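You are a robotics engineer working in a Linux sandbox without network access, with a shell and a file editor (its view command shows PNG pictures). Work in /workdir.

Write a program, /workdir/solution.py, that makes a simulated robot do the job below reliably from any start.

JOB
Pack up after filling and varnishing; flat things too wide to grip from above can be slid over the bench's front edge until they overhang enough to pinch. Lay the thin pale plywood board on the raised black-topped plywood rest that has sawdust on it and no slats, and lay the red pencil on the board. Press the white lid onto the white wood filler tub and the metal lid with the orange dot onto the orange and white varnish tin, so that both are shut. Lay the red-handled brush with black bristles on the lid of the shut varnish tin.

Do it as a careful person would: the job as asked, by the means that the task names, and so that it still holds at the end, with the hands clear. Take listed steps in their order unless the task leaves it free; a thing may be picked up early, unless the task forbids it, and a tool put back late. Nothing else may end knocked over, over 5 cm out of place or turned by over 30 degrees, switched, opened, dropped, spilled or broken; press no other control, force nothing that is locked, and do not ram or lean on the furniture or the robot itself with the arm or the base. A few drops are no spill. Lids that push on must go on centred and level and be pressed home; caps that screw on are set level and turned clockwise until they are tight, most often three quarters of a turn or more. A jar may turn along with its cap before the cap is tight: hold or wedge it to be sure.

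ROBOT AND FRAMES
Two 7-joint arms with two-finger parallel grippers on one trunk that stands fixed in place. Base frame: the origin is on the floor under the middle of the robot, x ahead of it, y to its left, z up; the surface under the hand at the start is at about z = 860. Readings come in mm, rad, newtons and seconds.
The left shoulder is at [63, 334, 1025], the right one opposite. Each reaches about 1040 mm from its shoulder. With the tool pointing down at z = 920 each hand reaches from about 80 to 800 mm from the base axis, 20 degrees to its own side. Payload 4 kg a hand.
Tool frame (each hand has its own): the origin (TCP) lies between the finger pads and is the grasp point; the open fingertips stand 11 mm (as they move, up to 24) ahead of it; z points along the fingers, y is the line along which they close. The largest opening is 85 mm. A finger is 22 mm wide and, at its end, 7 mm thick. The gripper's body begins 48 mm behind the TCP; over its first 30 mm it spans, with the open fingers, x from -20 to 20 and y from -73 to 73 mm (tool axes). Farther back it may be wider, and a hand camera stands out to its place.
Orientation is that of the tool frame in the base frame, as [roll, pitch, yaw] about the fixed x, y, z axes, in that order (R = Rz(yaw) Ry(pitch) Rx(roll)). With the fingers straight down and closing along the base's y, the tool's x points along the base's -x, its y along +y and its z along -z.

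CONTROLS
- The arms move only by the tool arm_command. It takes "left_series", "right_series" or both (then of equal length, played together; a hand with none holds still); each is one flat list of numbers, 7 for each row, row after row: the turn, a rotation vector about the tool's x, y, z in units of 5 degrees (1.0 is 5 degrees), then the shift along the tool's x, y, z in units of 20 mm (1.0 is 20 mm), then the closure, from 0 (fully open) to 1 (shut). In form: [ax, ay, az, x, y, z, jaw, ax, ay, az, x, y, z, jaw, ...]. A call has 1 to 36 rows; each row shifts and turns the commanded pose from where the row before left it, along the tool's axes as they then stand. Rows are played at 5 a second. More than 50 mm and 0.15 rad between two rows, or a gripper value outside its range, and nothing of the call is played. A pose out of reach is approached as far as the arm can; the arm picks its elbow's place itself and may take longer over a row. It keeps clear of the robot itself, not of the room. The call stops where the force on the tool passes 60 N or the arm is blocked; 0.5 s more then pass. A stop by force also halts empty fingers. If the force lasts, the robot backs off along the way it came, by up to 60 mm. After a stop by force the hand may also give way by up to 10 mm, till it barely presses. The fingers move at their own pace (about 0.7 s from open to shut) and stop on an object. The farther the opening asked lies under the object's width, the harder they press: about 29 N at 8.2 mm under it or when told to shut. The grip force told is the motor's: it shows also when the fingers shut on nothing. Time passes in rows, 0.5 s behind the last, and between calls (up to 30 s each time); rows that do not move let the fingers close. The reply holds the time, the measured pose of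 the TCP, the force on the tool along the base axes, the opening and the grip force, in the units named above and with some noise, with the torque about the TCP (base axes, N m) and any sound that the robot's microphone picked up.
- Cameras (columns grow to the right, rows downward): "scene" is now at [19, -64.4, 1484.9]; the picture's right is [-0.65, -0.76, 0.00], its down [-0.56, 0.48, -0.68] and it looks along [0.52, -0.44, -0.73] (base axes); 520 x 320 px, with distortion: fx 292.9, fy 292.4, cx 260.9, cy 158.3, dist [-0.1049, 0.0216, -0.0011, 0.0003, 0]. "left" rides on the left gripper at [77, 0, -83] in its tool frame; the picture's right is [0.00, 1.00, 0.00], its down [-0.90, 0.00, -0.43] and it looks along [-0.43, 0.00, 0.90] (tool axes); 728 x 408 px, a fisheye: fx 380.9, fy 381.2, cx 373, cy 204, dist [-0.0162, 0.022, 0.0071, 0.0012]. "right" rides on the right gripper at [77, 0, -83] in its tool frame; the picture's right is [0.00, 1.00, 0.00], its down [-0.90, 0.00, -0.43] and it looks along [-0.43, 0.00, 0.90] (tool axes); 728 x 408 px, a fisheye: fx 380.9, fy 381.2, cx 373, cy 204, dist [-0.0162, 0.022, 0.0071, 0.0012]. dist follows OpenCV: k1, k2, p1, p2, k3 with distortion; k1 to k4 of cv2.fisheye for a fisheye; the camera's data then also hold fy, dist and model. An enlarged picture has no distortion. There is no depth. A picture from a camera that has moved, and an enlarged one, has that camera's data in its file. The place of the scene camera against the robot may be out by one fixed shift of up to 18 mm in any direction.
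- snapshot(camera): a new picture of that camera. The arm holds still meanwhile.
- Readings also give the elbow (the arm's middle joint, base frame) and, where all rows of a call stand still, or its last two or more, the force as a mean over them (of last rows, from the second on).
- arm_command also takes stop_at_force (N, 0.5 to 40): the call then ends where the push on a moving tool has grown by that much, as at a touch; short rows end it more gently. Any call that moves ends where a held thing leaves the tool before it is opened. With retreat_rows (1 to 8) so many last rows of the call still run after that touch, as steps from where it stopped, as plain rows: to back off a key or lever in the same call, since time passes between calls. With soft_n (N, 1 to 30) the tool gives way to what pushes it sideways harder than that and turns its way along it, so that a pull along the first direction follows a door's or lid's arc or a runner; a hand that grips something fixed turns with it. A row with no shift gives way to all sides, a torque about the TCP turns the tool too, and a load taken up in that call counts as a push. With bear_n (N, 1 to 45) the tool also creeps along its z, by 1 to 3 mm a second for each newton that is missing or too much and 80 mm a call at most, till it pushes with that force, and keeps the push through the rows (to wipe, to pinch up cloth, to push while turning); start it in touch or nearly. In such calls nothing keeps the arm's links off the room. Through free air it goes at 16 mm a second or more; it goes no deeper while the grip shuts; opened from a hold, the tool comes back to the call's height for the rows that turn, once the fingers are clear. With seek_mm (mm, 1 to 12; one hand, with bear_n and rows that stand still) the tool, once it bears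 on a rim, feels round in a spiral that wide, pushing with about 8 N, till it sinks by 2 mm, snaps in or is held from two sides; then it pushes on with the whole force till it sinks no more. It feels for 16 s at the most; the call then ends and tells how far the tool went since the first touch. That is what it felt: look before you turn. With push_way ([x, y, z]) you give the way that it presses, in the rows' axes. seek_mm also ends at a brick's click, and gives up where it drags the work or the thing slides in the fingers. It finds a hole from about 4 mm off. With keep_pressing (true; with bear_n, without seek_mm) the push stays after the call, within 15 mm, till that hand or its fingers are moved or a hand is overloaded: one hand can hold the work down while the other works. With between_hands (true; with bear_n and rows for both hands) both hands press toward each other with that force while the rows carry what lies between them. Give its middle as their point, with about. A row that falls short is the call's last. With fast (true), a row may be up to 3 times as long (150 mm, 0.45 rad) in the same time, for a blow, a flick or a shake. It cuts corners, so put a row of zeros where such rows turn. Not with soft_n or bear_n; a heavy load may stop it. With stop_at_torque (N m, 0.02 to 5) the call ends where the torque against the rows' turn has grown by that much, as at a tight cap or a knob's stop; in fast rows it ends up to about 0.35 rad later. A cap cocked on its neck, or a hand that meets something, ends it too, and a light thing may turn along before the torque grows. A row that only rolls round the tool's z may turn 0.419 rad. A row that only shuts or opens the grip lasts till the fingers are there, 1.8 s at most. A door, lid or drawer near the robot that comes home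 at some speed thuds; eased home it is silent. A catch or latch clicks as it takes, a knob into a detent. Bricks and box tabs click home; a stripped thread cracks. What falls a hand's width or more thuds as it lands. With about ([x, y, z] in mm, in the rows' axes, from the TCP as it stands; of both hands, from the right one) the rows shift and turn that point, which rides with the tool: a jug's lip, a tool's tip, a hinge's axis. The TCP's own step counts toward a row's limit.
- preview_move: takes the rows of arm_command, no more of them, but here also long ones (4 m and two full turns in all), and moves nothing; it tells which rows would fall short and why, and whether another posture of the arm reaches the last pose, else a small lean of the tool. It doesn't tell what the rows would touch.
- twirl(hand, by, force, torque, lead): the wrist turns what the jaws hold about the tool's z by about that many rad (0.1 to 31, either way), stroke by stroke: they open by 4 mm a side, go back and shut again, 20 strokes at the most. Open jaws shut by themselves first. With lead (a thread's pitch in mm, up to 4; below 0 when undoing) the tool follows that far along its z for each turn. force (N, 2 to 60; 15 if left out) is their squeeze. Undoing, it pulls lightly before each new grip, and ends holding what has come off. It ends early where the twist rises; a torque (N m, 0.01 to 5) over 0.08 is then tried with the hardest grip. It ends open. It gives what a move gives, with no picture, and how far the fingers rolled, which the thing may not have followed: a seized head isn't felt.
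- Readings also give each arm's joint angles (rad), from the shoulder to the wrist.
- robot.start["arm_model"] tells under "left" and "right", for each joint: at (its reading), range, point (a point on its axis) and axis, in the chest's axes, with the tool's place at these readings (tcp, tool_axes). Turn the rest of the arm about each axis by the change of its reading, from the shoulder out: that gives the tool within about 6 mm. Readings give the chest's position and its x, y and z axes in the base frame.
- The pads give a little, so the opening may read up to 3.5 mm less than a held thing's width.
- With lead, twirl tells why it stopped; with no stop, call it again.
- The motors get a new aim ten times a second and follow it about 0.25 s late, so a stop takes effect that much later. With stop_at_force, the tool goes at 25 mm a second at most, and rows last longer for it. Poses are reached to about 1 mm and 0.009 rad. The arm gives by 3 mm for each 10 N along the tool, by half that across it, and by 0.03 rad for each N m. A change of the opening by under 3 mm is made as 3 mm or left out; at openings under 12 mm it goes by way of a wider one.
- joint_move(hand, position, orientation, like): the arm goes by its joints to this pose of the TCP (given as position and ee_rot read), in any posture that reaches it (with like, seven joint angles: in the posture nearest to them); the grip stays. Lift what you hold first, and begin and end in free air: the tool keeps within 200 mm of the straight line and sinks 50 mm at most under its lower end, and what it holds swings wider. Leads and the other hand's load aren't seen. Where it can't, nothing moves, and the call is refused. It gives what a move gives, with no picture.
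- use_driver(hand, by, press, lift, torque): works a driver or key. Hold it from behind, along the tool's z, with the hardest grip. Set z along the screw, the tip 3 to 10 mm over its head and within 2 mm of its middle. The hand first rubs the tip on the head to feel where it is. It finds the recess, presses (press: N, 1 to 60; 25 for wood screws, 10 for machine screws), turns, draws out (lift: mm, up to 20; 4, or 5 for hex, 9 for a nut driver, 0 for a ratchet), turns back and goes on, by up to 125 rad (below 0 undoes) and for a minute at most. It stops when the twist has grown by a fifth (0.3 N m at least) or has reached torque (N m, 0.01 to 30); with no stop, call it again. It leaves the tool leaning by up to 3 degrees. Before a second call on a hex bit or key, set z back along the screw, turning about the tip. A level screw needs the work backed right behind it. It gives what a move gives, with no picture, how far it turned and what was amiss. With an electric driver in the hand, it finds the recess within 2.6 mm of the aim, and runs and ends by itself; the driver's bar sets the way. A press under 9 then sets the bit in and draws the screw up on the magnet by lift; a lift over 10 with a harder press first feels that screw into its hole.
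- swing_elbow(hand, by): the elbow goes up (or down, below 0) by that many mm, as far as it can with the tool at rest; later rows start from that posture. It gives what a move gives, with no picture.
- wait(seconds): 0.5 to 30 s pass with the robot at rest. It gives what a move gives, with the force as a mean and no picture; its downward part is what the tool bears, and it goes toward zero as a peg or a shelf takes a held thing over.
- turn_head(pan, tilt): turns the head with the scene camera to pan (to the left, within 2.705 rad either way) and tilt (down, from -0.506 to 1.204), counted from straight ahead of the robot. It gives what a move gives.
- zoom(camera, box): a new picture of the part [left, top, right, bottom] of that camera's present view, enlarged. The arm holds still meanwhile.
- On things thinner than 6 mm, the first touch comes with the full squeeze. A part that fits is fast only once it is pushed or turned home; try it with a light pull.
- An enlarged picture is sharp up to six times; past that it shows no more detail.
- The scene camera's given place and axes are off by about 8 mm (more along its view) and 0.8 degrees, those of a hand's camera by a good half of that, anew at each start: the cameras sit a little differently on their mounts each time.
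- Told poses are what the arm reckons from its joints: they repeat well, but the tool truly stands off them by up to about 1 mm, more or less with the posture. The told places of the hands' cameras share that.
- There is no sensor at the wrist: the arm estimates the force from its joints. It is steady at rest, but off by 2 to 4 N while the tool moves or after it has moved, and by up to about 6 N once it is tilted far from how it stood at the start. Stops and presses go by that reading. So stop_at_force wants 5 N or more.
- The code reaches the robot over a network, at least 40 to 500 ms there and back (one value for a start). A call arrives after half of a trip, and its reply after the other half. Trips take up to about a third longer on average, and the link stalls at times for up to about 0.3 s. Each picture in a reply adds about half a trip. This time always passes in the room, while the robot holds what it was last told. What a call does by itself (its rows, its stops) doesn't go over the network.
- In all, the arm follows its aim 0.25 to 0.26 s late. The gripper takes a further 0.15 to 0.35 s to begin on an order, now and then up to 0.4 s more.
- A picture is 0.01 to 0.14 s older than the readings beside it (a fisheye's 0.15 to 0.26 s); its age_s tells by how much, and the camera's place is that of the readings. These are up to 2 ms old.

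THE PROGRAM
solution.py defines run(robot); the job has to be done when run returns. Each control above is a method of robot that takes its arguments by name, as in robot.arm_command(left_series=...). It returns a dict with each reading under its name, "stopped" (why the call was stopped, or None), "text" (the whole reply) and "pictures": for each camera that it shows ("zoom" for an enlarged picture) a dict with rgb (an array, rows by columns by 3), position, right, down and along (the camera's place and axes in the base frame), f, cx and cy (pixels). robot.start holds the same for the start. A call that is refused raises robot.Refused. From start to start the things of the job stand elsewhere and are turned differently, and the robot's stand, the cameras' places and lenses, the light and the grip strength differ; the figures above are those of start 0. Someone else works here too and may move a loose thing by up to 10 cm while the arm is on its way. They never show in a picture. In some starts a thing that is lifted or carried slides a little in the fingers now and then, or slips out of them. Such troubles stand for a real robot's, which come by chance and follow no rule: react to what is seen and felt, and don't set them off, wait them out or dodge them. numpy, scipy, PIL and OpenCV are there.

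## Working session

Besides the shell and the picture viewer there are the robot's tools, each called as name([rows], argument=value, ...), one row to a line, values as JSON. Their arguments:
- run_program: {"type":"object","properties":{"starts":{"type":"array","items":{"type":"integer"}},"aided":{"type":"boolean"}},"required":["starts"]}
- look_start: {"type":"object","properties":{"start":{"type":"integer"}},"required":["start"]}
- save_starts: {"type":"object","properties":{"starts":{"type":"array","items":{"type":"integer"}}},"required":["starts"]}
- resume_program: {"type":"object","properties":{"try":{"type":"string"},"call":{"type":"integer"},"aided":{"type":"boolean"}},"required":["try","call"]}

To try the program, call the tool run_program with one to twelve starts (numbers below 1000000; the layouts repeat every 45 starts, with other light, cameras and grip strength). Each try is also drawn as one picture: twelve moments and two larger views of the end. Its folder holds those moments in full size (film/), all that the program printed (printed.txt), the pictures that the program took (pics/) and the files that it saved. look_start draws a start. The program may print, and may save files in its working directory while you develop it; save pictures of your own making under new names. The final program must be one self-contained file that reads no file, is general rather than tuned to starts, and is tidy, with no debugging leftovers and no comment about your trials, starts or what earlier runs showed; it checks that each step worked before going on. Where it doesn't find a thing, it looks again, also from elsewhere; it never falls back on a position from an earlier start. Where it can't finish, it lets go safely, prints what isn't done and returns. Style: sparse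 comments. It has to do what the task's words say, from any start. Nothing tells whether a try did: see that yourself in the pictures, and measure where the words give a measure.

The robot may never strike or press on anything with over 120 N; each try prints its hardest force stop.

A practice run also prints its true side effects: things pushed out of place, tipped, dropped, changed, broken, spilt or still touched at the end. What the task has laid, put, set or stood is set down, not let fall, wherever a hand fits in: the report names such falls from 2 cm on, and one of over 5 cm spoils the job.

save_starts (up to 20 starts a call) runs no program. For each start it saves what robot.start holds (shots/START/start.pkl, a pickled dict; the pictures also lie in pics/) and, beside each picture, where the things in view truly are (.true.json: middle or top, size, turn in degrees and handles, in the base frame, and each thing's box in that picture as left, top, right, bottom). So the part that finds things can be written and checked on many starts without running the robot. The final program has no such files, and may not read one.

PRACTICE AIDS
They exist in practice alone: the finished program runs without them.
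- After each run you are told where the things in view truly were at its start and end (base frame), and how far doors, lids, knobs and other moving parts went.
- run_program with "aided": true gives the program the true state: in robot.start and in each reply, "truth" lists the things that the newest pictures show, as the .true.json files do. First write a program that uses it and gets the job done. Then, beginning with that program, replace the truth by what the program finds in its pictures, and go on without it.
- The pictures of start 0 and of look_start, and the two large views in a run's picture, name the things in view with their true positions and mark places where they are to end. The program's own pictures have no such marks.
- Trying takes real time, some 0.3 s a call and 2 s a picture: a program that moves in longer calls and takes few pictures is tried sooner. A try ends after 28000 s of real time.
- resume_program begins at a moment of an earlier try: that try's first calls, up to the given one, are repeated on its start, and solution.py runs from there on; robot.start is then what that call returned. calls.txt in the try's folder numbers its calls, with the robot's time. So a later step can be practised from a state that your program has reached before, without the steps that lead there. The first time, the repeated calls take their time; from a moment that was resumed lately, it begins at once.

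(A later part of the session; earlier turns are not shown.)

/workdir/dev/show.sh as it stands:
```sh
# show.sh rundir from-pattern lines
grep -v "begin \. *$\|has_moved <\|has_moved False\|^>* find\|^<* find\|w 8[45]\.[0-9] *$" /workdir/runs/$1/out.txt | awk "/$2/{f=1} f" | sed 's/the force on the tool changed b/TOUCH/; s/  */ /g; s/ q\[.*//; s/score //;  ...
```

```bash
cd /workdir; cat src/f_job.py
```

```text
# How far the middle stays behind the bench's edge for the pinch, how deep the fingers take the thing,
# and how much extra room the lower finger keeps from what the thing is set on.
PINCH = {'board': (83., 28., 9.), 'white lid': (14., 14., 0.), 'metal lid': (17., 15., 2.5)}
# Where along a slim thing the fingers may take it, how wide it is there, and the cost of that hold.
HOLDS = {'pencil': ((0, 8, 0.), (20, 8, 0.2), (-20, 8, 0.2), (45, 8, 0.5), (-45, 8, 0.5)),
         'brush': ((27, 39, 0.), (-34, 18, 0.2), (-60, 23, 0.4))}
# How far a centred lid sinks over its pot's rim.
SKIRT = {'white lid': 5., 'metal lid': 0.}


def lowest_tip(rot, opening):
    """From the TCP to the middle of the fingertips' lowest edge."""
    side = 0. if abs(rot[2, 0]) < 0.05 else -11. * np.sign(rot[2, 0])
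    return rot @ [side, 0., tip_length(opening)]


def drawn_back(pose, by):
    return shifted(pose, by * unit(EZ - pose[1][:, 2]))


def way_out(pose):
    return [shifted(pose, -40 * pose[1][:, 2]), shifted(pose, 60 * EZ - 45 * pose[1][:, 2])]


def stances(shoulder, xy, leans):
    """Ways to put the fingertips on a place from above: the lean, the turn from the arm's line, the tool's axes."""
    radial = bearing(xy - shoulder[:2])
    for turn in np.radians(np.arange(-150, 181, 30)):
        yield 0., abs(turn), downward(radial + np.pi + turn)
    for turn, lean in itertools.product(np.radians(np.arange(-100, 101, 25)), leans):
        yield lean, abs(turn), downward(radial + np.pi + turn, -lean)


def hand_cost(poses, opening, solids, least=4., easy=25.):
    return float(tightness(sweep_gap(poses, hand_balls(opening), solids), least, easy))


def add_hand_cost(option):
    yield option.extended(hand_cost(option.poses, option.opening, option.near), [])


def lies_on(thing, support, within):
    return abs(thing.base - support.top) < 20 and norm(thing.xy - support.xy) < within


class Job(Lookout):
    """The steps of the job."""

    def __init__(self, robot):
        super().__init__(robot)
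        self.carrying, self.regrips = None, 0

    def give_up(self, retreat, trouble):
        self.rig.move(self.hand, [retreat], 15.)
        raise trouble

    def in_the_way(self, way):
        """What a thing would meet when it is slid through these places."""
        points = np.vstack([a.outline() + (b.outline() - a.outline()) * t
                            for a, b in zip(way, way[1:]) for t in np.linspace(0.1, 1, 10)])
        near = [s for s in self.solids(way[0].kind, bench=False) if s.top > way[0].base + 1 and s.base < way[0].top]
        return [s for s in near if s.flat_distance(points).min() < min(7, s.flat_distance(way[0].outline()).min() - 3)]

    def drags(self, way):
        thing = way[0]
        opening = {'board': 50., 'brush': 13., 'pencil': 0.5}.get(thing.kind, 30.)
        others = [s for s in self.solids(thing.kind) if s.top > thing.top]
        offsets = {'brush': np.outer([15, -55, 65], thing.axis), 'board': np.outer([0, 110, -110], thing.axis)}
        for hand, offset in itertools.product(HANDS, offsets.get(thing.kind, [(thing.long == 0) * 10 * self.edge.inward])):
            for lean, turn, rot in stances(self.rig.chain[hand].shoulder, thing.xy + offset, (0.3, 0.55, 0.8, 1.05)):
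                on = (at(thing.xy + offset, thing.top) - lowest_tip(rot, opening), rot)
                slide = [carried(on, thing, place) for place in way]
                poses = [shifted(on, 70 * EZ)] + slide + [shifted(slide[-1], 70 * EZ)]
                cost = 0.8 * lean + 0.02 * turn + norm(offset) / 100 + 0.2 * (hand != self.hand)
                yield Option(cost, hand, poses, opening, add_hand_cost, near=others)

    def drag(self, way):
        """Presses the fingertips on a thing and slides it through these places."""
        thing, plan = way[0], self.begin(self.drags(way))
        rig, hand, hover, on = self.rig, plan.hand, *plan.poses[:2]
        rig.move(hand, [shifted(on, 16 * EZ)], 20.)
        if self.has_moved(thing, 5. + thing.wide / 10):
            self.give_up(hover, Moved(thing.kind))
        if not rig.touch(hand, -26 * EZ) or not -6 < rig.pose(hand)[0][2] - on[0][2] < 12:
            self.give_up(hover, Trouble(f'the fingers did not come down on the {thing.kind}'))
        if self.has_moved(thing, 5. + thing.wide / 10):
            self.give_up(hover, Moved(thing.kind))
        slide = [rig.aim[hand]] * 3 + [(at(p, rig.aim[hand][0][2]), rot) for p, rot in plan.poses[2:-1]]
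        # Both the arm and the thing lag a little behind the aim.
        last = slide[-1][0] - slide[-2][0]
        slide[-1] = shifted(slide[-1], unit(last) * (3.5 + min(0.06 * norm(last), 3.5)))
        stopped = rig.play(hand, slide, 6., 0.05, bear_n=9., push_way=(-EZ @ on[1]).tolist())
        self.expect(way[-1])
        rig.move(hand, [shifted(rig.aim[hand], 70 * EZ)], 20.)
        if stopped:
            raise Trouble(stopped)

    def free_places(self, thing, keep_clear=()):
        """Places on the bench with room round them, and their costs."""
        u, v = np.meshgrid(np.arange(self.span[0] + 100, self.span[1] - 80, 25.), np.arange(80, 400, 25.))
        others = self.solids(thing.kind, bench=False) + list(keep_clear)
        places = []
        for xy in self.edge.xy(u.ravel(), v.ravel()):
            for turn in np.radians([0, 45, -45, 90, -90]) if thing.long else [0]:
                place = thing.moved(xy, thing.yaw + turn, BENCH_Z)
                rim = place.outline()
                room = min([s.flat_distance(rim).min() - 45 * (s.top > BENCH_Z + 30) for s in others] + [self.edge.v(rim).min()])
                if room > 18:
                    places.append((norm(xy - thing.xy) / 400 + 0.15 * abs(turn) + max(50 - room, 0) / 100, place))
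        places.sort(key=lambda entry: entry[0])
        spread = []
        for cost, place in places:
            if len(spread) < 12 and all(norm(place.xy - p.xy) > 70 or abs(place.yaw - p.yaw) > 1 for _, p in spread):
                spread.append((cost, place))
        return spread

    def relocate(self, thing, places):
        """Lifts, or else slides, a thing to one of these places on the bench."""
        if thing.kind in HOLDS:
            try:
                return self.pick_and_lay(thing, places)
            except OutOfReach:
                pass
        for _, place in places:
            along = thing.moved(thing.xy + thing.axis * ((place.xy - thing.xy) @ thing.axis))
            for way in ([thing, place], [thing, along, place]):
                if not self.in_the_way(way) and self.rig.best(self.drags(way), self.solids()):
                    return self.drag(way)
        raise OutOfReach(f'there is no way to move the {thing.kind}')

    def grasps(self, thing, goals):
        """Options to take a slim thing from above; fingers that come askew turn it straight as they close."""
        others = [s for s in self.solids(thing.kind) if s.top > thing.base + 1]
        for (along, width, cost), skew, flip, lean in itertools.product(HOLDS[thing.kind], (0, 0.3, -0.3), (0, np.pi),
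                                                                        (0, -0.3, 0.3, -0.55, 0.55, -0.8)):
            spot, yaw, opening = thing.xy + along * thing.axis, thing.yaw + skew, width + 21 + 25 * abs(skew)
            rot = downward(yaw + flip, lean)
            take = (at(spot, thing.base + 1.5) - lowest_tip(rot, opening), rot)
            for hand in HANDS:
                yield Option(cost + 0.5 * abs(lean) + 2 * abs(skew) + 0.1 * (hand != self.hand), hand, [drawn_back(take, 75), take], opening,
                             self.add_places, thing=thing.moved(spot - along * heading(yaw), yaw), goals=goals, width=width, near=others)

    def add_places(self, option):
        room = hand_cost(option.poses, option.opening, option.near, 3., 20.)
        for cost, goal in option.goals:
            if self.rig.in_range(option.hand, carried(option.poses[1], option.thing, goal)):
                yield option.extended(room + cost, [], self.add_carry, goal=goal)

    def add_carry(self, option):
        """Lifts straight up or, at the end of the arm's reach, already a share of the way toward the goal.

        A high way is best, since a slim thing may swing down between the fingers.
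        """
        thing, take = option.thing, option.poses[1]
        lay, load = carried(take, thing, option.goal), np.vstack([load_balls(thing, take), hand_balls(option.width)])
        end, across, above_rests = [lay, drawn_back(lay, 60)], dense([take, lay]), take[0][2] - thing.base + REST_Z
        room = hand_cost(end, option.opening, [s for s in option.near if s.top > option.goal.base + 1])
        for cost, height in ((0., above_rests + 100), (0.4, above_rests + 65), (0.8, max(take[0][2], lay[0][2]) + 35)):
            for share in (0, 0.2, 0.4):
                way = [(at(p, height), rot) for p, rot in (across[int(share * len(across))], lay)]
                if self.rig.in_range(option.hand, way[0], 12.) and sweep_gap(way, load, option.near) > 18:
                    if share == 0 or sweep_gap([shifted(take, 15 * EZ), way[0]], load, option.near) > 8:
                        yield option.extended(room + cost + share / 2, way + end)
                        break

    def close_on(self, plan, least, most):
        if not least < self.rig.grip(plan.hand, 0.) < most:
            self.rig.grip(plan.hand, plan.opening)
            self.give_up(plan.poses[0], Trouble(f'the {plan.thing.kind} is not between the fingers'))
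        self.carrying = plan
        self.expect(plan.thing)

    def take_aim(self, plan, over, lay, support):
        """Brings the load over its goal, allowing for a slide in the fingers and for a support that was moved."""
        rig, goal = self.rig, plan.goal
        planned, now = goal.moved(base=goal.base + over[0][2] - lay[0][2]), support
        self.expect(planned)
        cameras = plan.hand, self.onlooker(planned) if goal.kind in PINCH else 'scene'
        held = self.whereabouts(planned, 30. + goal.long / 4, 5. + goal.wide / 6, cameras, 0.6)
        if not held and goal.kind == 'brush' and self.regrips < 2:
            self.regrips += 1
            raise Trouble('the brush has swung in the fingers')
        held = held or planned
        self.expect(held)
        if isinstance(support, Thing):
            now = self.whereabouts(support, 16., 5., cameras) or self.whereabouts(support, 120., 5., cameras, 0.6)
            self.expect(now or support)
        rig.park(HANDS[plan.hand == 'left'], self.solids())
        if support and not now:
            raise Moved(support.kind)
        if held is not planned or now is not support:
            goals = [(0., goal.moved(goal.xy + (now.xy - support.xy if support else 0)))]
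            if goal.kind in PINCH:
                goals = [(cost + abs(place.yaw - held.yaw), place) for cost, place in self.settings(held, over, now, 2.)]
            others = self.solids(goal.kind, bench=False) + rig.body
            for _, goal in sorted(goals, key=lambda entry: entry[0]):
                lay = carried(over, held, goal)
                way = [over, (at(lay[0], over[0][2]), lay[1]), lay]
                room = min(sweep_gap(way, hand_balls(rig.width(plan.hand)), [s for s in others if s.flat_distance(goal.xy) > 0]),
                           sweep_gap(way[:2], load_balls(held, over), others))
                if room > 4 and rig.reaches(plan.hand, way[1:]):
                    over = way[1]
                    break
            else:
                raise Trouble(f'the {goal.kind} cannot be set down as it is held')
        rig.move(plan.hand, [over], 15., 0.06, exact=True)
        return lay, goal

    def release(self, opening, place):
        self.rig.grip(self.hand, opening)
        self.carrying = None
        self.expect(place)

    def set_down(self, lay):
        """Lowers the held thing until it lies; one that hangs askew is levelled by a little more push."""
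        rig, hand = self.rig, self.hand
        for _ in range(3):
            if not rig.touch(hand, lay[0] - 8 * EZ - rig.aim[hand][0]):
                raise Trouble('there is nothing under the held thing')
            if rig.pose(hand)[0][2] < lay[0][2] + 6:
                return
        if rig.pose(hand)[0][2] > lay[0][2] + 18:
            raise Trouble('the held thing is caught on something')

    def pick_and_lay(self, thing, goals, support=None):
        """Takes a slim thing from above and lays it at one of the goals, given with their costs."""
        plan = self.begin(self.grasps(thing, goals))
        rig, hand = self.rig, plan.hand
        hover, take, lifted, over, lay, _ = plan.poses
        rig.move(hand, [shifted(take, 0.3 * (hover[0] - take[0]))], 20., exact=True)
        if self.has_moved(thing):
            self.give_up(hover, Moved(thing.kind))
        if rig.play(hand, [shifted(take, 3 * EZ)], 4., stop_at_force=7.):
            self.give_up(hover, Trouble(f'the fingers did not get round the {thing.kind}'))
        rig.touch(hand, -7 * EZ)
        rig.move(hand, [(rig.pose(hand)[0] + (tip_length(plan.width) - tip_length(plan.opening) + 1) * EZ, take[1])])
        if self.has_moved(thing):
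            self.give_up(hover, Moved(thing.kind))
        self.close_on(plan, plan.width - 6, plan.width + 5)
        rig.move(hand, [shifted(take, 15 * EZ)], 5.)
        rig.move(hand, [lifted, over], 25., 0.08)
        lay, goal = self.take_aim(plan, over, lay, support)
        self.set_down(lay)
        self.release(rig.width(hand) + 16, goal)
        rig.move(hand, [drawn_back(rig.aim[hand], 60)], 12.)

    def bring(self, thing, goals_for, support):
        """Lays a slim thing on the support, by way of a handier place on the bench if it has to be."""
        try:
            self.pick_and_lay(thing, goals_for(thing), support)
        except OutOfReach:
            onward = [(cost, place, self.rig.best(self.grasps(place, goals_for(place)), self.solids(thing.kind)))
                      for cost, place in self.free_places(thing)]
            self.relocate(thing, [(cost + plan.cost, place) for cost, place, plan in onward if plan])
            thing = self.find(thing.kind)
            self.pick_and_lay(thing, goals_for(thing), support)

    def pinches(self, thing):
        """Poses that take an overhanging thing between level fingers, with their costs."""
        depth = PINCH[thing.kind][1]
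        for turn, side in itertools.product(np.radians(np.arange(-70, 71, 10)), (1, -1)):
            if thing.long:
                toward = thing.axis * np.sign(thing.axis @ self.edge.inward)
                tips = [(abs(off) / 200, thing.xy - (thing.long - depth) * toward + off * perp(toward)) for off in (0, 20, -20, 42, -42)]
            else:
                tips = [(0., thing.xy - (thing.radius - depth) * heading(self.edge.yaw + 0.4 * turn))]
            rot = level(self.edge.yaw + turn, side)
            for cost, tip in tips:
                yield cost + 0.35 * turn ** 2, (at(tip, thing.middle[2]) - tip_length(0) * rot[:, 2], rot)
< truncated lines 272-298 >
...ke, thing, place.moved(base=b)) for b in (thing.base + z, REST_Z + 65)]
            if not all(self.rig.in_range(hand, pose, 20.) for pose in poses[1:]) or sweep_gap(poses[1:], load, solids) < 8:
                continue
            if sweep_gap(poses[:2], load, solids) > min(8, sweep_gap(poses[:1], load, solids) - 3):
                cost += hand_cost(poses, 8., solids)
                if np.isfinite(cost):
                    found += 1
                    yield cost, poses
            if found == 3:
                return

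    def transfers(self, thing, support, extra=0., **details):
        """Options to pinch an overhanging thing and set it on the support."""
        for (cost, take), hand in itertools.product(self.pinches(thing), HANDS):
            yield Option(extra + cost, hand, [shifted(take, -45 * take[1][:, 2]), take], 36., self.add_room,
                         thing=thing, support=support, **details)

    def add_room(self, option):
        front, body = option.poses, hand_balls(36.)
        cost = 0.3 * hand_cost(front, 10., [self.bench], 2., 8.) + hand_cost(front, 36., self.solids(option.thing.kind, bench=False) + self.rig.body)
        behind = sweep_gap(front, body[body[:, 2] < -70], [option.thing, self.bench])
        yield option.extended(cost + float(tightness(behind, 5, 20)), [], self.add_lifts)

    def add_lifts(self, option):
        for cost, poses in self.lifts(option.hand, option.thing, option.poses[1], self.solids(option.thing.kind) + self.rig.body):
            yield option.extended(cost, poses, self.add_goals)

    def add_goals(self, option):
        for cost, goal in self.settings(option.thing, option.poses[1], option.support):
            lay = carried(option.poses[1], option.thing, goal)
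            if self.rig.in_range(option.hand, lay):
                yield option.extended(cost, [], self.add_setting, goal=goal)

    def add_setting(self, option):
        thing, take, raised = option.thing, option.poses[1], option.poses[-1]
        lay, others = carried(take, thing, option.goal), self.solids(thing.kind, bench=False) + self.rig.body
        end = [lay] + way_out(lay)
        cost = hand_cost([shifted(lay, 65 * EZ)] + end, 40., [s for s in others if s is not option.support], 5.)
        for height in (65., 100., 135.) if np.isfinite(cost) else ():
            way = [(at(raised[0], lay[0][2] + height), raised[1]), shifted(lay, height * EZ)]
            gaps = sweep_gap(way, hand_balls(8.), others), sweep_gap(way + [shifted(lay, 20 * EZ)], load_balls(thing, take), others)
            if min(gaps) > 14:
                yield option.extended(cost + height / 1000, way + end, None if thing.long else self.add_centring)
                return

    def add_centring(self, option):
        """Favours a setting from which the same hand goes straight on to centre the lid."""
        for cost, poses in self.crook_pushes(option.goal, option.support):
            yield option.extended(cost, poses)
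        yield option.extended(1., [], self.add_other_hand)

    def add_other_hand(self, option):
        pushes = self.crook_pushes(option.goal, option.support)
        plan = self.rig.best([Option(cost, hand, poses, 50.) for cost, poses in pushes for hand in HANDS], self.solids())
        yield option.extended(plan.cost if plan else np.inf, [])

    def slide_to_edge(self, thing, support):
        """Brings a flat thing to where it overhangs and an arm can pinch it, or first clears its way."""
        edge, options = self.edge, []
        u, v = edge.u(thing.xy), edge.v(thing.xy)
        straight = thing.yaw - wrap(2 * (thing.yaw - edge.yaw)) / 2 if thing.long else thing.yaw
        for shift in (0, 15, 45, -45, 90, -90, 140, -140):
            end = thing.moved(edge.xy(u + shift, PINCH[thing.kind][0]), straight)
            ways = [[thing, end]] + [[thing, end.moved(edge.xy(*via)), end] for via in ((u + shift, v), (u, PINCH[thing.kind][0] + 25))]
            blocked, way = min(((self.in_the_way(way), way) for way in ways), key=lambda entry: len(entry[0]))
            if all(isinstance(s, Thing) and s.top < BENCH_Z + 30 for s in blocked):
                options += self.transfers(end, support, abs(shift) / 200 + 1.5 * len(blocked), way=way, blocked=blocked)
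        plan = self.rig.best(options, self.solids(thing.kind))
        if not plan:
            raise OutOfReach(f'no arm can take the {thing.kind} from the edge')
        way = plan.way
        if plan.blocked:
            lane = [a.moved(a.xy + (b.xy - a.xy) * t) for a, b in zip(way, way[1:]) for t in np.linspace(0, 1, 5)]
            blocker = self.find(plan.blocked[0].kind)
            self.relocate(blocker, self.free_places(blocker, lane))
        else:
            self.drag(way)

    def reach_overhang(self, thing, support):
        """Slides a flat thing until it overhangs enough, and brings a hand in front of it."""
        for _ in range(7):
            askew = abs(wrap(2 * (thing.yaw - self.edge.yaw))) / 2 if thing.long else 0
            if self.edge.v(thing.xy) < PINCH[thing.kind][0] + (8 if thing.long else 4) and askew < 0.2:
                try:
                    return self.begin(self.transfers(thing, support))
                except OutOfReach:
                    thing = self.find(thing.kind)
            self.slide_to_edge(thing, support)
            thing = self.find(thing.kind)
        raise Trouble(f'the {thing.kind} does not come to the edge')

    def pinch_and_set(self, thing, support):
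        plan = self.reach_overhang(thing, support)
        rig, hand = self.rig, plan.hand
        rig.move(hand, plan.poses[:1], exact=True)
        if rig.play(hand, plan.poses[1:2], 5., stop_at_force=8.):
            self.give_up(plan.poses[0], Trouble(f'the fingers did not get round the {thing.kind}'))
        self.close_on(plan, max(0.8, thing.height - 4), thing.height + 3)
        rig.move(hand, plan.poses[2:7], 25., 0.08)
        lay, goal = self.take_aim(plan, *plan.poses[6:8], support)
        rig.touch(hand, lay[0] + (-1 if thing.long else 0.5) * EZ - rig.aim[hand][0], 6.)
        if rig.pose(hand)[0][2] > lay[0][2] + 12:
            raise Trouble(f'the {thing.kind} is caught on something')
        rig.grip(hand, thing.height + 9)
        self.release(44. if thing.kind == 'white lid' else 30., goal)
        rig.move(hand, way_out(lay)[:1], 8.)
        rig.move(hand, way_out(lay)[1:])

    def crook_pushes(self, lid, pot, firm=True):
        """Ways to push a lid to the middle of its pot between two fingers, with their costs.

        The thin lid is no wider than its full tin, so the fingers' edges slant over it and stay clear of the tin.
        """
        offset, opening, thin = norm(pot.xy - lid.xy), lid.radius, lid.radius < pot.radius
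        nest, tip = np.sqrt(lid.radius ** 2 - (opening / 2) ** 2), tip_length(opening)
        for turn, slant in itertools.product(np.radians(np.arange(-176, 180, 11 if offset > 8 else 22)), (0.48, 0.25) if thin else (0., 0.28)):
            # Friction lets the crook make up for only a small part of an offset to the side.
            left_over = offset * np.interp(abs(turn), [0.32, 1.3], [0, 1])
            if left_over > 3:
                continue
            yaw = bearing(pot.xy - lid.xy) + turn
            ahead, overshoot = at(heading(yaw), 0.), 3 * slant - 1 + 1.2 * firm if thin else 3.5 + 2.5 * firm
            holds = [(0., downward(yaw + np.pi, slant - np.pi / 2), [0. if thin else 4., 0., tip])]
            holds += [(0.2, downward(yaw + np.pi * (side > 0), side * slant), [11. * side, 0., tip - 14]) for side in (1, -1) if side * slant < 0.4]
            for cost, rot, at_rim in holds:
                home = (at(pot.xy, pot.top + thin * lid.height) - rot @ at_rim, rot)
                first, last = shifted(home, -(nest + offset + 16) * ahead), shifted(home, (overshoot - nest) * ahead)
                off = shifted(last, -14 * ahead)
                poses = [shifted(first, 55 * EZ), first, last, off, shifted(off, 55 * EZ)]
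                cost += abs(np.sin(turn)) * offset / 20 + left_over / 4 + (1 - 2 * slant if thin else slant)
                yield cost + hand_cost(poses[:3], opening, self.solids(lid.kind, pot.kind)), poses

    def centre_lid(self, lid, pot, firm):
        plan = self.begin(Option(cost + 0.8 * (hand != self.hand), hand, poses, lid.radius)
                          for cost, poses in self.crook_pushes(lid, pot, firm) for hand in HANDS)
        rig, hand = self.rig, plan.hand
        hover, first, last, off, above = plan.poses
        if self.has_moved(lid, 10.):
            raise Moved(lid.kind)
        rig.move(hand, [shifted(first, 30 * EZ)], exact=True)
        if rig.play(hand, [first], 5., stop_at_force=7.) or self.has_moved(lid, 10.):
            self.give_up(hover, Moved(lid.kind))
        rig.play(hand, [last], 2.5, stop_at_force=10.)
        self.expect(lid.moved(pot.xy, base=pot.top - SKIRT[lid.kind]))
        rig.move(hand, [off], 3.)
        rig.move(hand, [above])

    def press_lid(self, lid, pot):
        """Presses on the lid's middle and listens for it to snap home."""
        options = []
        for hand in HANDS:
            for lean, turn, rot in stances(self.rig.chain[hand].shoulder, lid.xy, (0.5, 0.9, 1.25)):
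                on = (at(lid.xy, pot.top) - lowest_tip(rot, 20.), rot)
                poses = [shifted(on, 60 * EZ), shifted(on, -8 * EZ)]
                cost = 0.3 * np.sin(2 * lean) + 0.02 * turn + 0.8 * (hand != self.hand)
                options.append(Option(cost, hand, poses, 20., add_hand_cost, near=self.solids(lid.kind, pot.kind)))
        plan = self.begin(options)
        rig, hand, hover = self.rig, plan.hand, plan.poses[0]
        rig.move(hand, [shifted(hover, -40 * EZ)], exact=True)
        if self.has_moved(lid, 8.):
            self.give_up(hover, Moved(lid.kind))
        if rig.touch(hand, -26 * EZ):
            rig.play(hand, [shifted(rig.aim[hand], -14 * EZ)], 0.4, stop_at_force=30.)
            rig.play(hand, [], still=8, bear_n=28., push_way=(-EZ @ hover[1]).tolist())
        try:
            rig.move(hand, [hover], 15.)
        finally:
            if 'snap' in rig.heard or 'click' in rig.heard:
                self.snapped.add(pot.kind)

    def lay_board(self):
        board = self.find('board')
        if board.base < REST_Z - 20:
            self.pinch_and_set(board, self.rest)
            board = self.find('board')
        if lies_on(board, self.rest, 250) and not lies_on(board, self.rest, 15):
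            self.drag([board, board.moved(self.rest.xy)])

    def lay_pencil(self):
        def goals_for(pencil):
            board = self.things['board']
            first = wrap(2 * (board.yaw - pencil.yaw)) / 2
            turns = [(abs(skew), first + half + skew) for half in (0, np.pi, -np.pi) for skew in (0, 0.25, -0.25, 0.5, -0.5)]
            return [(0.6 * skew + 0.05 * abs(turn), pencil.moved(board.xy, pencil.yaw + turn, board.top))
                    for skew, turn in turns if abs(turn) < 3]

        self.bring(self.find('pencil'), goals_for, self.things['board'])

    def shut(self, kind):
        self.snapped.discard(kind)
        lid, pot = self.find(LID_OF[kind]), self.find(kind)
        self.rig.heard, again = '', lies_on(lid, pot, pot.radius + 10)
        if not again:
            self.pinch_and_set(lid, pot)
            lid, pot = self.things[lid.kind], self.things[kind]
        try:
            self.centre_lid(lid, pot, again)
        except OutOfReach:
            self.drag([lid, lid.moved(pot.xy)])
        self.press_lid(self.things[lid.kind], pot)

    def lay_brush(self):
        def goals_for(brush):
            lid = self.things['metal lid']
            return [(0.05 * abs(turn), brush.moved(lid.xy - 6 * heading(brush.yaw + turn), brush.yaw + turn, lid.top))
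                    for turn in np.radians(np.arange(-170, 171, 20))]

        self.bring(self.find('brush'), goals_for, self.things['metal lid'])

    def is_on(self, kind, support, within):
        return kind not in self.unsure and support is not None and lies_on(self.things[kind], support, within)

    def missing(self):
        """The steps that are not done, in their order."""
        board, pencil, tub, tin, lid = map(self.things.get, ('board', 'pencil', 'tub', 'tin', 'metal lid'))
        steps = [('lay the board on the rest', self.lay_board, self.is_on('board', self.rest, 25)),
                 ('lay the pencil on the board', self.lay_pencil,
                  self.is_on('pencil', board, 60) and board.flat_distance(pencil.outline()).max() < 0),
                 ('shut the filler tub', lambda: self.shut('tub'), 'tub' in self.snapped and self.is_on('white lid', tub, 8)),
                 ('shut the varnish tin', lambda: self.shut('tin'), 'tin' in self.snapped and self.is_on('metal lid', tin, 8)),
                 ('lay the brush on the tin', self.lay_brush, self.is_on('brush', lid, 25))]
        return [(name, step) for name, step, done in steps if not done]

    def let_go(self):
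        """Feels back along the way it came with what is still held, and puts that down where it was taken."""
        rig, hand, plan, self.carrying = self.rig, self.hand, self.carrying, None
        if plan and rig.width(hand) > 0.8:
            take = plan.poses[1]
            way = dense([shifted(take, 20 * EZ)] + plan.poses[2:7 if plan.thing.kind in PINCH else 4])
            for rise in (0, 30, 60):
                here = int(np.argmin([norm(p - rig.pose(hand)[0]) for p, _ in way]))
                back = [(at(rig.aim[hand][0], way[here][0][2]), rig.aim[hand][1])] + way[here::-1]
                if not rig.play(hand, [shifted(pose, rise * EZ) for pose in back], stop_at_force=10.):
                    break
            rig.touch(hand, (take[0][2] - rig.aim[hand][0][2]) * EZ, 7.)
            rig.grip(hand, plan.opening)
            rig.play(hand, [shifted(rig.aim[hand], plan.poses[0][0] - take[0])], 10.)
        elif plan or rig.reading['stopped']:
            rig.grip(hand, max(rig.opening[hand], 20.))

    def work(self):
        """Looks at how things stand and does the first step that is missing, until none is."""
        tries, problem = collections.Counter(), Trouble('it did not come out right')
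        while max(tries.values(), default=0) < 8:
            name = 'look'
            try:
                self.refresh()
                if not self.missing():
                    return
                name, step = self.missing()[0]
                step()
            except Trouble as trouble:
                problem = trouble
                self.let_go()
            tries[name] += 1 + 2 * (name == 'look')
        raise problem


def run(robot):
    job = Job(robot)
    try:
        job.survey()
        job.work()
    except Trouble as problem:
        print(f'Not done: {", ".join(name for name, _ in job.missing())} ({problem}).')
    with contextlib.suppress(Trouble):
        job.clear_hands()
```

```bash
cd /workdir; cat src/e_look.py
```

```text
# Scores from which a sighting counts as a hint, as good enough for a glimpse, and for a clear view from above.
LIKELY, SURE, PLAIN = 0.22, 0.33, 0.42


def apart(one, two, picture):
    """How far apart a picture shows two places of a thing; a pencil may be further off along its length."""
    along, across = two.axes @ (one.xy - two.xy)
    offset = at([along * (0.4 if two.kind == 'pencil' else 1), across] @ two.axes, 0.)
    return norm(np.cross(offset, unit(two.middle - picture.position))) + 0.3 * two.long * abs(one.yaw - two.yaw)


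class Lookout:
    """Keeps track of where things are, with the head's and the hands' cameras."""

    def __init__(self, robot):
        self.robot, self.rig, self.hand = robot, Rig(robot), 'right'
        self.things, self.rests, self.unsure, self.snapped = {}, {}, set(KINDS), set()
        self.frames, self.frame_poses = dict(robot.start['pictures']), dict(self.rig.aim)
        self.errors = dict.fromkeys(self.frames, np.zeros(6))
        self.bench = self.edge = self.rest = self.bay = self.span = None
        self.fixtures, self.raised = [], []

    def solids(self, *without, bench=True):
        return [self.bench] * bench + self.fixtures + [thing for kind, thing in self.things.items() if kind not in without]

    def begin(self, options):
        plan = self.rig.begin(options, self.solids())
        self.hand = plan.hand
        return plan

    def clear_hands(self):
        for hand in sorted(HANDS, key=lambda hand: hand != self.hand):
            self.rig.park(hand, self.solids())

    def masked(self, data, camera, scale=1.):
        picture = Picture(data, self.errors[camera], scale)
        for hand in HANDS:
            picture.cover_balls(*self.rig.shape(hand))
        return picture

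    def snapshot(self, camera):
        self.frames[camera] = self.robot.snapshot(camera=camera)['pictures'][camera]
        if camera in HANDS:
            self.frame_poses[camera] = self.rig.pose(camera)
        return self.masked(self.frames[camera], camera)

    def close_up(self, camera, solid, margin=0.):
        """An enlarged picture of a solid, which is exposed for that part alone; None if it is out of view."""
        rim = solid.outline() + margin * unit(solid.outline() - solid.xy)
        points, frame = np.vstack([at(rim, max(solid.base, BENCH_Z)), at(rim, solid.top)]), Picture(self.frames[camera], self.errors[camera])
        if camera in HANDS:
            (p, rot), (then, rot_then) = self.rig.pose(camera), self.frame_poses[camera]
            points = then + (points - p) @ rot @ rot_then.T
        pixels = np.int32(np.clip(frame.pixels(points), 0, frame.size - 1))
        if np.ptp(pixels, axis=0).min() < 16:
            return None
        data = self.robot.zoom(camera=camera, box=[*pixels.min(0).tolist(), *pixels.max(0).tolist()])['pictures']['zoom']
        return self.masked(data, camera, min(1., 1.6 * norm(points.mean(0) - frame.position) / data['f']))

    def face(self, pan):
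        self.rig.note(self.robot.turn_head(pan=float(np.clip(pan, -2.7, 2.7)), tilt=0.8))
        return self.snapshot('scene')

    def look_at(self, target, away, slant=0., yaw=None, hands=HANDS):
        """Points a hand's camera at a place, as nearly from this slant and with this yaw as an arm allows."""
        options, solids = [], self.solids()
        for hand, turn, lean, flip in itertools.product(hands, np.arange(-3, 4) * 0.6, (-0.15, 0.05, 0.3, 0.55, 0.8), (1, 0)):
            toward = bearing(target - self.rig.chain[hand].shoulder) + turn
            line = at(np.sin(lean) * heading(toward), -np.cos(lean))
            rot = downward(toward + np.pi * flip, (-lean if flip else lean) - 0.36)
            pose = (target - away * line - rot @ CAMERA, rot)
            hidden = distance(target - np.outer(np.arange(110, away, 15), line), solids).min() < 15
            cost = abs(lean - slant) + 0.05 * abs(turn) + hidden + 0.4 * (hand != self.hand)
            cost += 0 if yaw is None else 0.6 * abs(wrap(turn + np.pi * flip - yaw))
            options.append(Option(cost + float(tightness(sweep_gap([pose], hand_balls(85.), solids), 15, 40)), hand, [pose], 85.))
        self.begin(options)

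    def onlooker(self, thing):
        """A camera with a free view of what the hand holds: the head's, or else the other hand's."""
        rig, hand, frame = self.rig, self.hand, self.masked(self.frames['scene'], 'scene')
        if frame.sample(frame.open, frame.pixels(at(thing.outline(), thing.top))).mean() > 0.55:
            return 'scene'
        other, parking, rig.parking[hand] = HANDS[hand == 'left'], rig.parking[hand], rig.joints(hand)
        with contextlib.suppress(Trouble):
            self.look_at(thing.middle, 380., 0.55, hands=[other])
        rig.parking[hand], self.hand = parking, hand
        return other

    def locate(self, picture, guess, *limits):
        if picture is None or picture.position[2] < guess.top + 30:
            return 0., 0., guess
        others = [thing for kind, thing in self.things.items() if kind != guess.kind]
        return locate(picture, picture.clear_at(guess.top, self.raised + others), guess, *limits)

    def sight(self, camera, guess, reach, swing):
        """How well a close-up shows a thing near the guess, the share of it that is in view, and where it is."""
        return self.locate(self.close_up(camera, guess, reach + 15), guess, reach, swing)

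    def whereabouts(self, thing, reach, limit, cameras=None, swing=0.2):
        """The thing itself unless close-ups show that it has left its place; then its new place, or None."""
        doubts = []
        for camera in cameras or (self.hand, 'scene'):
            picture = self.close_up(camera, thing, reach + 15)
            near, far = self.locate(picture, thing, 0., 0.), self.locate(picture, thing, reach, swing)
            score, _, seen = near if near[0] > 0.8 * far[0] else far
            if score > LIKELY and apart(seen, thing, picture) < limit + 2 * (camera == 'scene'):
                return thing
            if near[1] > 0.5 or score > 0.55:
                doubts.append((score, seen if score > PLAIN else None))
        return max(doubts, key=lambda doubt: doubt[0], default=(0, thing))[1]

    def has_moved(self, thing, limit=5., cameras=None):
        moved = self.whereabouts(thing, 16., limit, cameras) is not thing
        if moved:
            self.unsure.add(thing.kind)
        return moved

    def views(self, last_seen):
        """Pictures of ever more of the bench, each taken when it is asked for."""
        if last_seen:
            yield self.close_up(self.hand, last_seen, 120.)
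        self.clear_hands()
        if last_seen:
            yield self.close_up('scene', last_seen, 140.)
        tiles = [self.edge.block(u - 220, u + 220, v - 180, v + 180, REST_Z)
                 for u in np.linspace(self.span[1], self.edge.u(self.rest.xy), 4) for v in (130, 370)]
        for tile in tiles:
            yield self.close_up('scene', tile)
        for tile in tiles:
            with contextlib.suppress(OutOfReach):
                self.look_at(at(tile.xy, BENCH_Z), 440.)
                yield self.close_up(self.hand, tile)

    def guesses(self, kind, pictures):
        """Where a thing was last seen, and then where pictures hint at it on anything that it may lie on."""
        if kind in self.things:
            yield self.things[kind]
        below = {'pencil': ['board'], 'brush': ['metal lid', 'white lid', 'board']}.get(kind, [])
        supports = [self.things[name] for name in below if name in self.things] + [self.bay] + [self.rest] * (kind not in LID_OF)
        supports += [Block(self.bay.corners, Thing(pot, EX).top) for pot, lid in LID_OF.items() if lid == kind]
        for picture in itertools.chain(pictures, self.views(self.things.get(kind))):
            hints = [self.locate(picture, Thing(kind, s.xy, 0., s.top), 600., np.pi, lambda xy: s.flat_distance(xy) < 0) for s in supports]
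            yield from (thing for score, share, thing in sorted(hints, key=lambda hint: -hint[0]) if score > LIKELY and share > 0.5)

    def find(self, kind, pictures=()):
        """Measures a thing from close by, and searches for it if it is not where it was."""
        lid = self.things.get(LID_OF.get(kind))
        if lid and lid.base > REST_Z - 20 and self.rest.flat_distance(lid.xy) > 0:
            return self.find_under(lid, kind)
        self.unsure.add(kind)
        for k, guess in enumerate(self.guesses(kind, pictures)):
            with contextlib.suppress(OutOfReach):
                self.look_at(at(guess.xy, guess.top), 330. if guess.wide else 260., 0.3 * (k % 2))
                score, share, thing = self.sight(self.hand, guess, 40., 0.5)
                if score > PLAIN:
                    return self.remember(thing)
        raise Trouble(f'the {kind} is nowhere to be seen')

    def find_under(self, lid, kind):
        """A pot is right under its shut lid; under a loose one its place is checked from the side."""
        pot = self.things.get(kind)
        if kind in self.snapped or not pot or pot.flat_distance(lid.xy) > 0:
            pot = Thing(kind, lid.xy)
        if kind not in self.snapped:
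            self.look_at(pot.middle, 290., 0.8)
            score, _, seen = max((self.sight(camera, pot, 45., 0.) for camera in (self.hand, 'scene')), key=lambda result: result[0] * result[1])
            if score > SURE and norm(seen.xy - pot.xy) > 5:
                pot = seen
        return self.remember(pot)

    def remember(self, thing):
        self.things[thing.kind] = thing
        self.unsure.discard(thing.kind)
        return thing

    def expect(self, thing):
        self.things[thing.kind] = thing
        self.unsure.add(thing.kind)

    def refresh(self):
        """Measures what was handled or has been moved, upper things before those that they may hide."""
        for kind in KINDS:
            if kind in self.unsure or kind in self.snapped or self.has_moved(self.things[kind], 8., ['scene']):
                self.find(kind)

    def find_bench(self):
        first = self.robot.start['head pan, tilt'][0]
        for pan in (first, 0., 0.9, -0.9, 1.8, -1.8):
            length, self.edge = front_edge([self.face(pan)], Edge(pan, 420.), 0.6, 220)
            if length > 450:
                self.bench = self.edge.block(-2000, 2000, 0, 900, BENCH_Z)
                self.fixtures = [self.edge.block(-2000, 2000, 0, 900, BENCH_Z + 235), self.edge.block(-2000, 2000, 560, 900, 2000)]
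                return
        raise Trouble('the bench is nowhere to be seen')

    def map_rests(self, pictures, reach):
        """Finds both rests, and marks off the tools and bottles beside and behind them."""
        edge = self.edge
        for kind in RESTS:
            guess = Thing(kind, self.rests[kind].xy if kind in self.rests else edge.xy(0, 135), edge.yaw - np.pi / 2)
            score, share, seen = max((locate(p, p.open, guess, reach, 0., lambda xy: np.abs(edge.v(xy) - 150) < 50) for p in pictures),
                                     key=lambda result: result[0] * result[1])
            if score < LIKELY and kind not in self.rests:
                raise Trouble(f'the {kind} is nowhere to be seen')
            self.rests[kind] = seen
        self.rest, other = (Block(rest.xy + RESTS[kind] @ rest.axes, REST_Z) for kind, rest in self.rests.items())
        self.span = left, right = edge.u(self.rest.corners).max(), edge.u(other.corners).min()
        self.bench, self.bay = edge.block(-2000, 2000, 0, 900, BENCH_Z), edge.block(left - 60, right + 200, -10, 545, BENCH_Z)
        self.raised = [self.rest, other, edge.block(right + 80, right + 550, 30, 260, REST_Z + 65)]
        self.fixtures = self.raised + [edge.block(left + u0, left + u1, v0, v1, BENCH_Z + height) for u0, u1, v0, v1, height in CLUTTER]

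    def calibrate_hand(self, hand):
        """Looks at the hand's side of the bench in five ways, to learn how its camera sits."""
        u, pictures = self.span[0] + 20 if hand == 'left' else self.span[1] - 125, []
        for aside, away, slant, yaw in ((-180, 460., 0., None), (70, 460., 0., None), (0, 330., 0.4, np.pi), (0, 300., 0., 1.7), (0, 300., 0., -1.7)):
            with contextlib.suppress(OutOfReach):
                self.look_at(at(self.edge.xy(u + aside, 160), BENCH_Z + 30), away, slant, yaw, [hand])
                pictures.append(self.snapshot(hand))
        self.errors[hand] = self_calibrate(pictures)
        return pictures

    def calibrate_head(self):
        """Sets the head's camera by the things that the hands have measured."""
        frame, pairs = Picture(self.frames['scene'], self.errors['scene']), []
        for thing in self.things.values():
            score, share, seen = self.sight('scene', thing, 55., 0.04)
            if score > SURE and share > 0.5:
                pairs.append(((at(seen.xy, seen.top) - frame.position) @ frame.axes, thing))
        self.errors['scene'] = mount_error([frame], lambda: [frame.ground(sight[None], thing.top) - thing.xy for sight, thing in pairs], 3.)

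    def survey(self):
        self.find_bench()
        for hand, side in zip(HANDS, (1.5, -1.5)):
            self.rig.parking[hand] = np.array([self.rig.chain[hand].sign[0] * (self.edge.yaw + side), 0.05, 0, 1.3, 0, 1.7, 0])
        self.clear_hands()
        self.map_rests([self.face(self.edge.yaw + turn) for turn in (0.5, 0., -0.5)], 1000.)
        unexplored = Block(self.bay.corners, REST_Z + 20)
        self.fixtures.append(unexplored)
        pictures = self.calibrate_hand('left') + self.calibrate_hand('right')
        self.edge = front_edge(pictures, self.edge, 0.05, 45)[1]
        self.map_rests(pictures, 70.)
        self.fixtures.append(unexplored)
        self.face(bearing(self.edge.xy(np.mean(self.span) - 80, 250)))
        for kind in KINDS:
            self.find(kind, sorted(pictures, key=lambda picture: norm(picture.position - at(self.bay.xy, 1500.))))
        self.fixtures.remove(unexplored)
        self.clear_hands()
        self.calibrate_head()
```

```bash
cd /workdir; cat dev/z_log.py; sh dev/show.sh 027_start139 "shut tub" 60
```

```text
# ---- development logging ----
import pickle as _pk, time as _tm, os as _os
np.set_printoptions(precision=1, suppress=True, linewidth=200)
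_log = open('out.txt', 'w', buffering=1)
_N = {'plywood shim':'board','wood filler tub':'tub','wood varnish tin':'tin','glue brush':'brush','lid':'metal lid','pencil':'pencil','filler tub lid':'white lid'}
def LOG(*a): print(*a, file=_log)
def _fmt(x):
    if isinstance(x, Thing): return f'<{x.kind} {x.xy[0]:.1f} {x.xy[1]:.1f} {np.degrees(x.yaw):.0f} z{x.base:.0f}>'
    if isinstance(x, (list, tuple)) and len(x) < 4: return '['+' '.join(map(_fmt, x))+']'
    if isinstance(x, Option): return f'({x.hand} cost {x.cost:.2f} z{x.poses[0][1][:,2]} q{getattr(x, "posture", None)})'
    if isinstance(x, (float, np.floating)): return f'{x:.1f}'
    if isinstance(x, (str, bool, np.bool_, int, type(None))) or (isinstance(x, np.ndarray) and x.size < 8): return str(x)
    return '.'
class _Spy:
    def __init__(s, robot):
        s.r = robot; s.start = robot.start; s.Refused = robot.Refused; s.n = 0; s.last = {}; s.reading = robot.start; s.T = {_N[t['name']]: t for t in robot.start.get('truth') or [] if t['name'] in _N}
        _os.makedirs('data', exist_ok=True)
    def __getattr__(s, name):
        def call(**kw):
            try: r = getattr(s.r, name)(**kw)
            except s.Refused as e:
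                LOG('    REFUSED', name, kw.get('hand'), np.array(kw.get('like', 0)), 'from', np.array(s.reading.get(str(kw.get('hand'))+'_joint angles', 0)), str(e)[:200]); raise
            s.n += 1
            if 'clock' in r: s.reading = r
            if name == 'preview_move':
                if 'every row' not in r['text']: LOG('   ', s.n, 'PREVIEW', r['text'][:200])
            elif name == 'arm_command' or (name == 'joint_move' and (r['stopped'] or np.abs(np.subtract(kw['like'], r[kw['hand']+'_joint angles'])).max() > 0.3)):
                h = kw.get('hand') or ('left' if 'left_series' in kw else 'right')
                LOG('   ', s.n, f"{r['clock']:.0f}s", name[0], h[0], np.array(r[h+'_position']), 'F', np.array(r[h+'_contact_force']), 'w', r[h+'_gripper_width'], ' '.join(f'{k[:4]}={v}' for k, v in kw.items() if k in ('bear_n', 'stop_at_force')), (r['stopped'] or '').split(':')[-1][:32], 'HEARD '+str(r['heard']) if 'heard' in r else '', 'OUT OF REACH' if 'out of reach' in r['text'] else '', f"LIKE {np.array(kw['like'])} {np.array(r[h+'_joint angles'])}" if 'like' in kw else '')
            elif 'heard' in r: LOG('   ', s.n, name, 'HEARD', r['heard'])
            for c, p in r.get('pictures', {}).items():
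                cv2.imwrite(f'data/{s.n:03d}_{c}.png', p['rgb'][:, :, ::-1])
                _pk.dump(({k: v for k, v in p.items() if k != 'rgb'}, r.get('truth') or [], {k: v for k, v in s.reading.items() if k.startswith(('left', 'right'))}, list(_stack)), open(f'data/{s.n:03d}_{c}.pkl', 'wb'))
                s.pic = s.n
            for t in r.get('truth') or []:
                if t['name'] in _N:
                    s.T[_N[t['name']]] = t; v = (*t['centre'], t.get('yaw'), t.get('tilt'))
                    if s.last.get(t['name']) != v:
                        s.last[t['name']] = v; LOG('        TRUE', _N[t['name']], *[int(a) if a is not None else a for a in v])
                    if _N[t['name']] in ('tin', 'tub') and t.get('tilt', 0) > 6: raise SystemExit('ABORT pot tipped')
            return r
        return call
_stack = []
def _trace(cls, name):
    f = getattr(cls, name, None)
    if f is None: return
    def g(self, *a, **k):
        LOG('>'*(len(_stack)+1), name, *map(_fmt, a)); _stack.append(name+' '+' '.join(map(_fmt, a))); t = _tm.process_time()
        try:
            r = f(self, *a, **k)
        except Trouble as e:
            LOG('!'*len(_stack), name, type(e).__name__, str(e)[:90]); raise
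        finally:
            _stack.pop()
        if r is not None: LOG('<'*(len(_stack)+1), name, _fmt(r), f'cpu{_tm.process_time()-t:.1f}')
        return r
    setattr(cls, name, g)
for _n in 'survey calibrate_hand calibrate_head find find_under has_moved take_aim drag relocate let_go refresh pick_and_lay slide_to_edge pinch_and_set centre_lid press_lid lay_board lay_pencil shut lay_brush begin'.split(): _trace(Job, _n)
_locate, _masked = Lookout.locate, Lookout.masked
def _masked2(self, data, camera, scale=1.):
    p = _masked(self, data, camera, scale); p.meta = (self.robot.pic, camera, self.errors[camera], scale); return p
def _locate2(self, picture, guess, *limits):
    r = _locate(self, picture, guess, *limits)
    if picture is not None:
        t = self.robot.T.get(guess.kind); e = np.subtract(r[2].middle, t['centre']) if t else None
        if limits[0] == 0: self._near = r; return r
        if limits[0] < 200 or r[0] > LIKELY: LOG('    SEE', picture.meta[0], picture.meta[1], f'r{limits[0]:.0f}', _fmt(r[2]), f'score {r[0]:.2f} share {r[1]:.2f} off {apart(r[2], guess, picture):.1f} err', e, *([f'near {self._near[0]:.2f} {self._near[1]:.2f}'] if getattr(self, '_near', 0) and abs(self._near[0]-r[0]) > .05 else []))
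        self._near = 0
        d = lambda x: (x.kind, x.xy, x.yaw, x.base)
        _pk.dump((picture.meta, d(guess), limits[:2], r[:2], d(r[2]), t, [d(x) for x in self.things.values()], list(_stack)), _sights); _sights.flush()
    return r
_sights = open('sights.pkl', 'wb'); Lookout.locate, Lookout.masked = _locate2, _masked2
_survey = Job.survey
def _survey2(self):
    _survey(self); LOG('SURVEY', np.degrees(self.edge.yaw), self.edge.offset, self.rest.xy, self.span, {k: (e[:3], np.degrees(e[3:])) for k, e in self.errors.items()})
Job.survey = _survey2
_run = run
def run(robot):
    t = _tm.time()
    try: _run(_Spy(robot))
    except Exception as e:
        import traceback; LOG('CRASH', traceback.format_exc()); raise SystemExit('CRASH '+repr(e)[:150])
    finally: LOG('REAL', round(_tm.time()-t), 'CPU', round(_tm.process_time()))
> shut tub
<<< begin (left cost 0.15 z[ 0.4 0.2 -0.9]
 SEE 224 left r40 <white lid 720.9 216.3 0 z973> 0.60 1.00 off 25.9 err [260.9 316.3 112.8]
<<<< begin (left cost 0.15 z[ 0.5 0.8 -0.4]
 SEE 229 left r45 <tub 736.9 191.3 0 z860> 0.37 0.70 off 10.3 err [103.9 328.3 -0.5]
 SEE 230 scene r45 <tub 728.2 191.3 0 z860> 0.28 0.68 off 4.5 err [ 95.2 328.3 -0.5]
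>> centre_lid <white lid 720.9 216.3 0 z973> <tub 736.9 191.3 0 z860> True
!!! begin OutOfReach no arm reaches there
!! centre_lid OutOfReach no arm reaches there
>> drag [<white lid 720.9 216.3 0 z973> <white lid 736.9 191.3 0 z973>]
 235 405s a l [ 734.3 218. 1078.3] F [ 2.2 -1. -0.7] w 29.6 
<<< begin (left cost 0.46 z[ 0.3 0.1 -1. ]
 236 406s a l [ 734.7 218.1 1023.5] F [ 1.2 0.6 -1. ] w 29.6 
 SEE 237 left r16 <white lid 744.4 212.3 0 z973> 0.22 0.70 off 22.0 err [284.4 312.3 112.8] near 0.03 0.62
 SEE 238 scene r16 <white lid 712.9 229.3 0 z973> 0.28 0.95 off 15.0 err [252.9 329.3 112.8] near 0.21 0.93
<<< has_moved True cpu0.1
 239 408s a l [ 733.8 217.4 1077.5] F [ 2.7 -0.6 -0.3] w 29.6 
!! drag Moved the white lid is no longer where it was seen
! shut Moved the white lid is no longer where it was seen
> let_go
> refresh
 SEE 240 scene r16 <brush 596.4 -314.5 -98 z860> 0.79 1.00 off 1.5 err [ 1.4 3.5 -0.5]
 SEE 241 scene r16 <pencil 530.7 341.8 32 z979> 0.84 1.00 off 6.0 err [13.7 10.8 0. ] near 0.65 1.00
<<< begin (left cost 0.11 z[ 0.4 0.2 -0.9]
 SEE 245 left r40 <white lid 723.4 223.8 0 z973> 0.61 1.00 off 7.9 err [263.4 323.8 112.8]
 SEE 246 scene r16 <metal lid 461.9 -269.7 0 z860> 0.83 1.00 off 1.5 err [ 1.9 0.3 -0.2]
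 SEE 247 scene r16 <tub 741.7 202.3 0 z860> 0.28 0.66 off 10.3 err [108.7 339.3 -0.5]
 SEE 248 scene r16 <tin 746.2 -411.7 0 z860> 0.75 1.00 off 2.3 err [ 4.2 -0.7 0.5]
 SEE 249 scene r16 <board 527.8 339.0 32 z970> 0.42 1.00 off 11.7 err [14.8 10. 0.5] near 0.48 1.00
> shut tub
<<< begin (left cost 0.08 z[ 0.4 0.2 -0.9]
 SEE 252 left r40 <white lid 724.7 226.3 0 z973> 0.62 1.00 off 2.8 err [264.7 326.3 112.8]
<<<< begin (left cost 0.15 z[ 0.5 0.8 -0.4]
 SEE 256 left r45 <tub 739.7 197.3 0 z860> 0.33 0.74 off 4.7 err [106.7 334.3 -0.5]
 SEE 257 scene r45 <tub 719.7 188.5 0 z860> 0.29 0.75 off 11.0 err [ 86.7 325.5 -0.5]
>> centre_lid <white lid 724.7 226.3 0 z973> <tub 739.7 197.3 0 z860> True
!!! begin OutOfReach no arm reaches there
!! centre_lid OutOfReach no arm reaches there
>> drag [<white lid 724.7 226.3 0 z973> <white lid 739.7 197.3 0 z973>]
 262 433s a l [ 738.5 226.9 1078.3] F [ 0.6 -1.7 -0.6] w 29.6 
<<< begin (left cost 0.47 z[ 0.3 0.1 -1. ]
 263 435s a l [ 737.9 227.5 1024.7] F [ 0.8 -0.7 0.7] w 29.6 
 SEE 264 left r16 <white lid 747.4 233.5 0 z973> 0.47 0.65 off 21.7 err [287.4 333.5 112.8] near 0.04 0.55
 SEE 265 scene r16 <white lid 708.4 235.5 0 z973> 0.30 1.00 off 15.8 err [248.4 335.5 112.8] near 0.20 0.95
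<<< has_moved True cpu0.2
 266 437s a l [ 737.7 226.9 1077.8] F [ 0.9 -0.5 0.2] w 29.6 
!! drag Moved the white lid is no longer where it was seen
! shut Moved the white lid is no longer where it was seen
> let_go
> refresh
 SEE 267 scene r16 <brush 596.4 -314.5 -98 z860> 0.78 1.00 off 1.5 err [ 1.4 3.5 -0.5]
 SEE 268 scene r16 <pencil 530.4 341.8 32 z979> 0.83 1.00 off 6.1 err [13.4 10.8 0. ] near 0.65 1.00
<<< begin (left cost 0.11 z[ 0.4 0.2 -0.9]
 SEE 272 left r40 <white lid 724.9 226.3 0 z973> 0.59 1.00 off 0.2 err [264.9 326.3 112.8]
 SEE 273 scene r16 <metal lid 461.9 -269.7 0 z860> 0.83 1.00 off 1.5 err [ 1.9 0.3 -0.2]
 SEE 274 scene r16 <tub 741.9 202.3 0 z860> 0.26 0.68 off 4.7 err [108.9 339.3 -0.5]
 SEE 275 scene r16 <tin 746.2 -411.7 0 z860> 0.75 1.00 off 2.3 err [ 4.2 -0.7 0.5]
 SEE 276 scene r16 <board 527.8 339.0 32 z970> 0.42 1.00 off 11.7 err [14.8 10. 0.5] near 0.47 1.00
> shut tub
<<< begin (left cost 0.08 z[ 0.4 0.2 -0.9]
```

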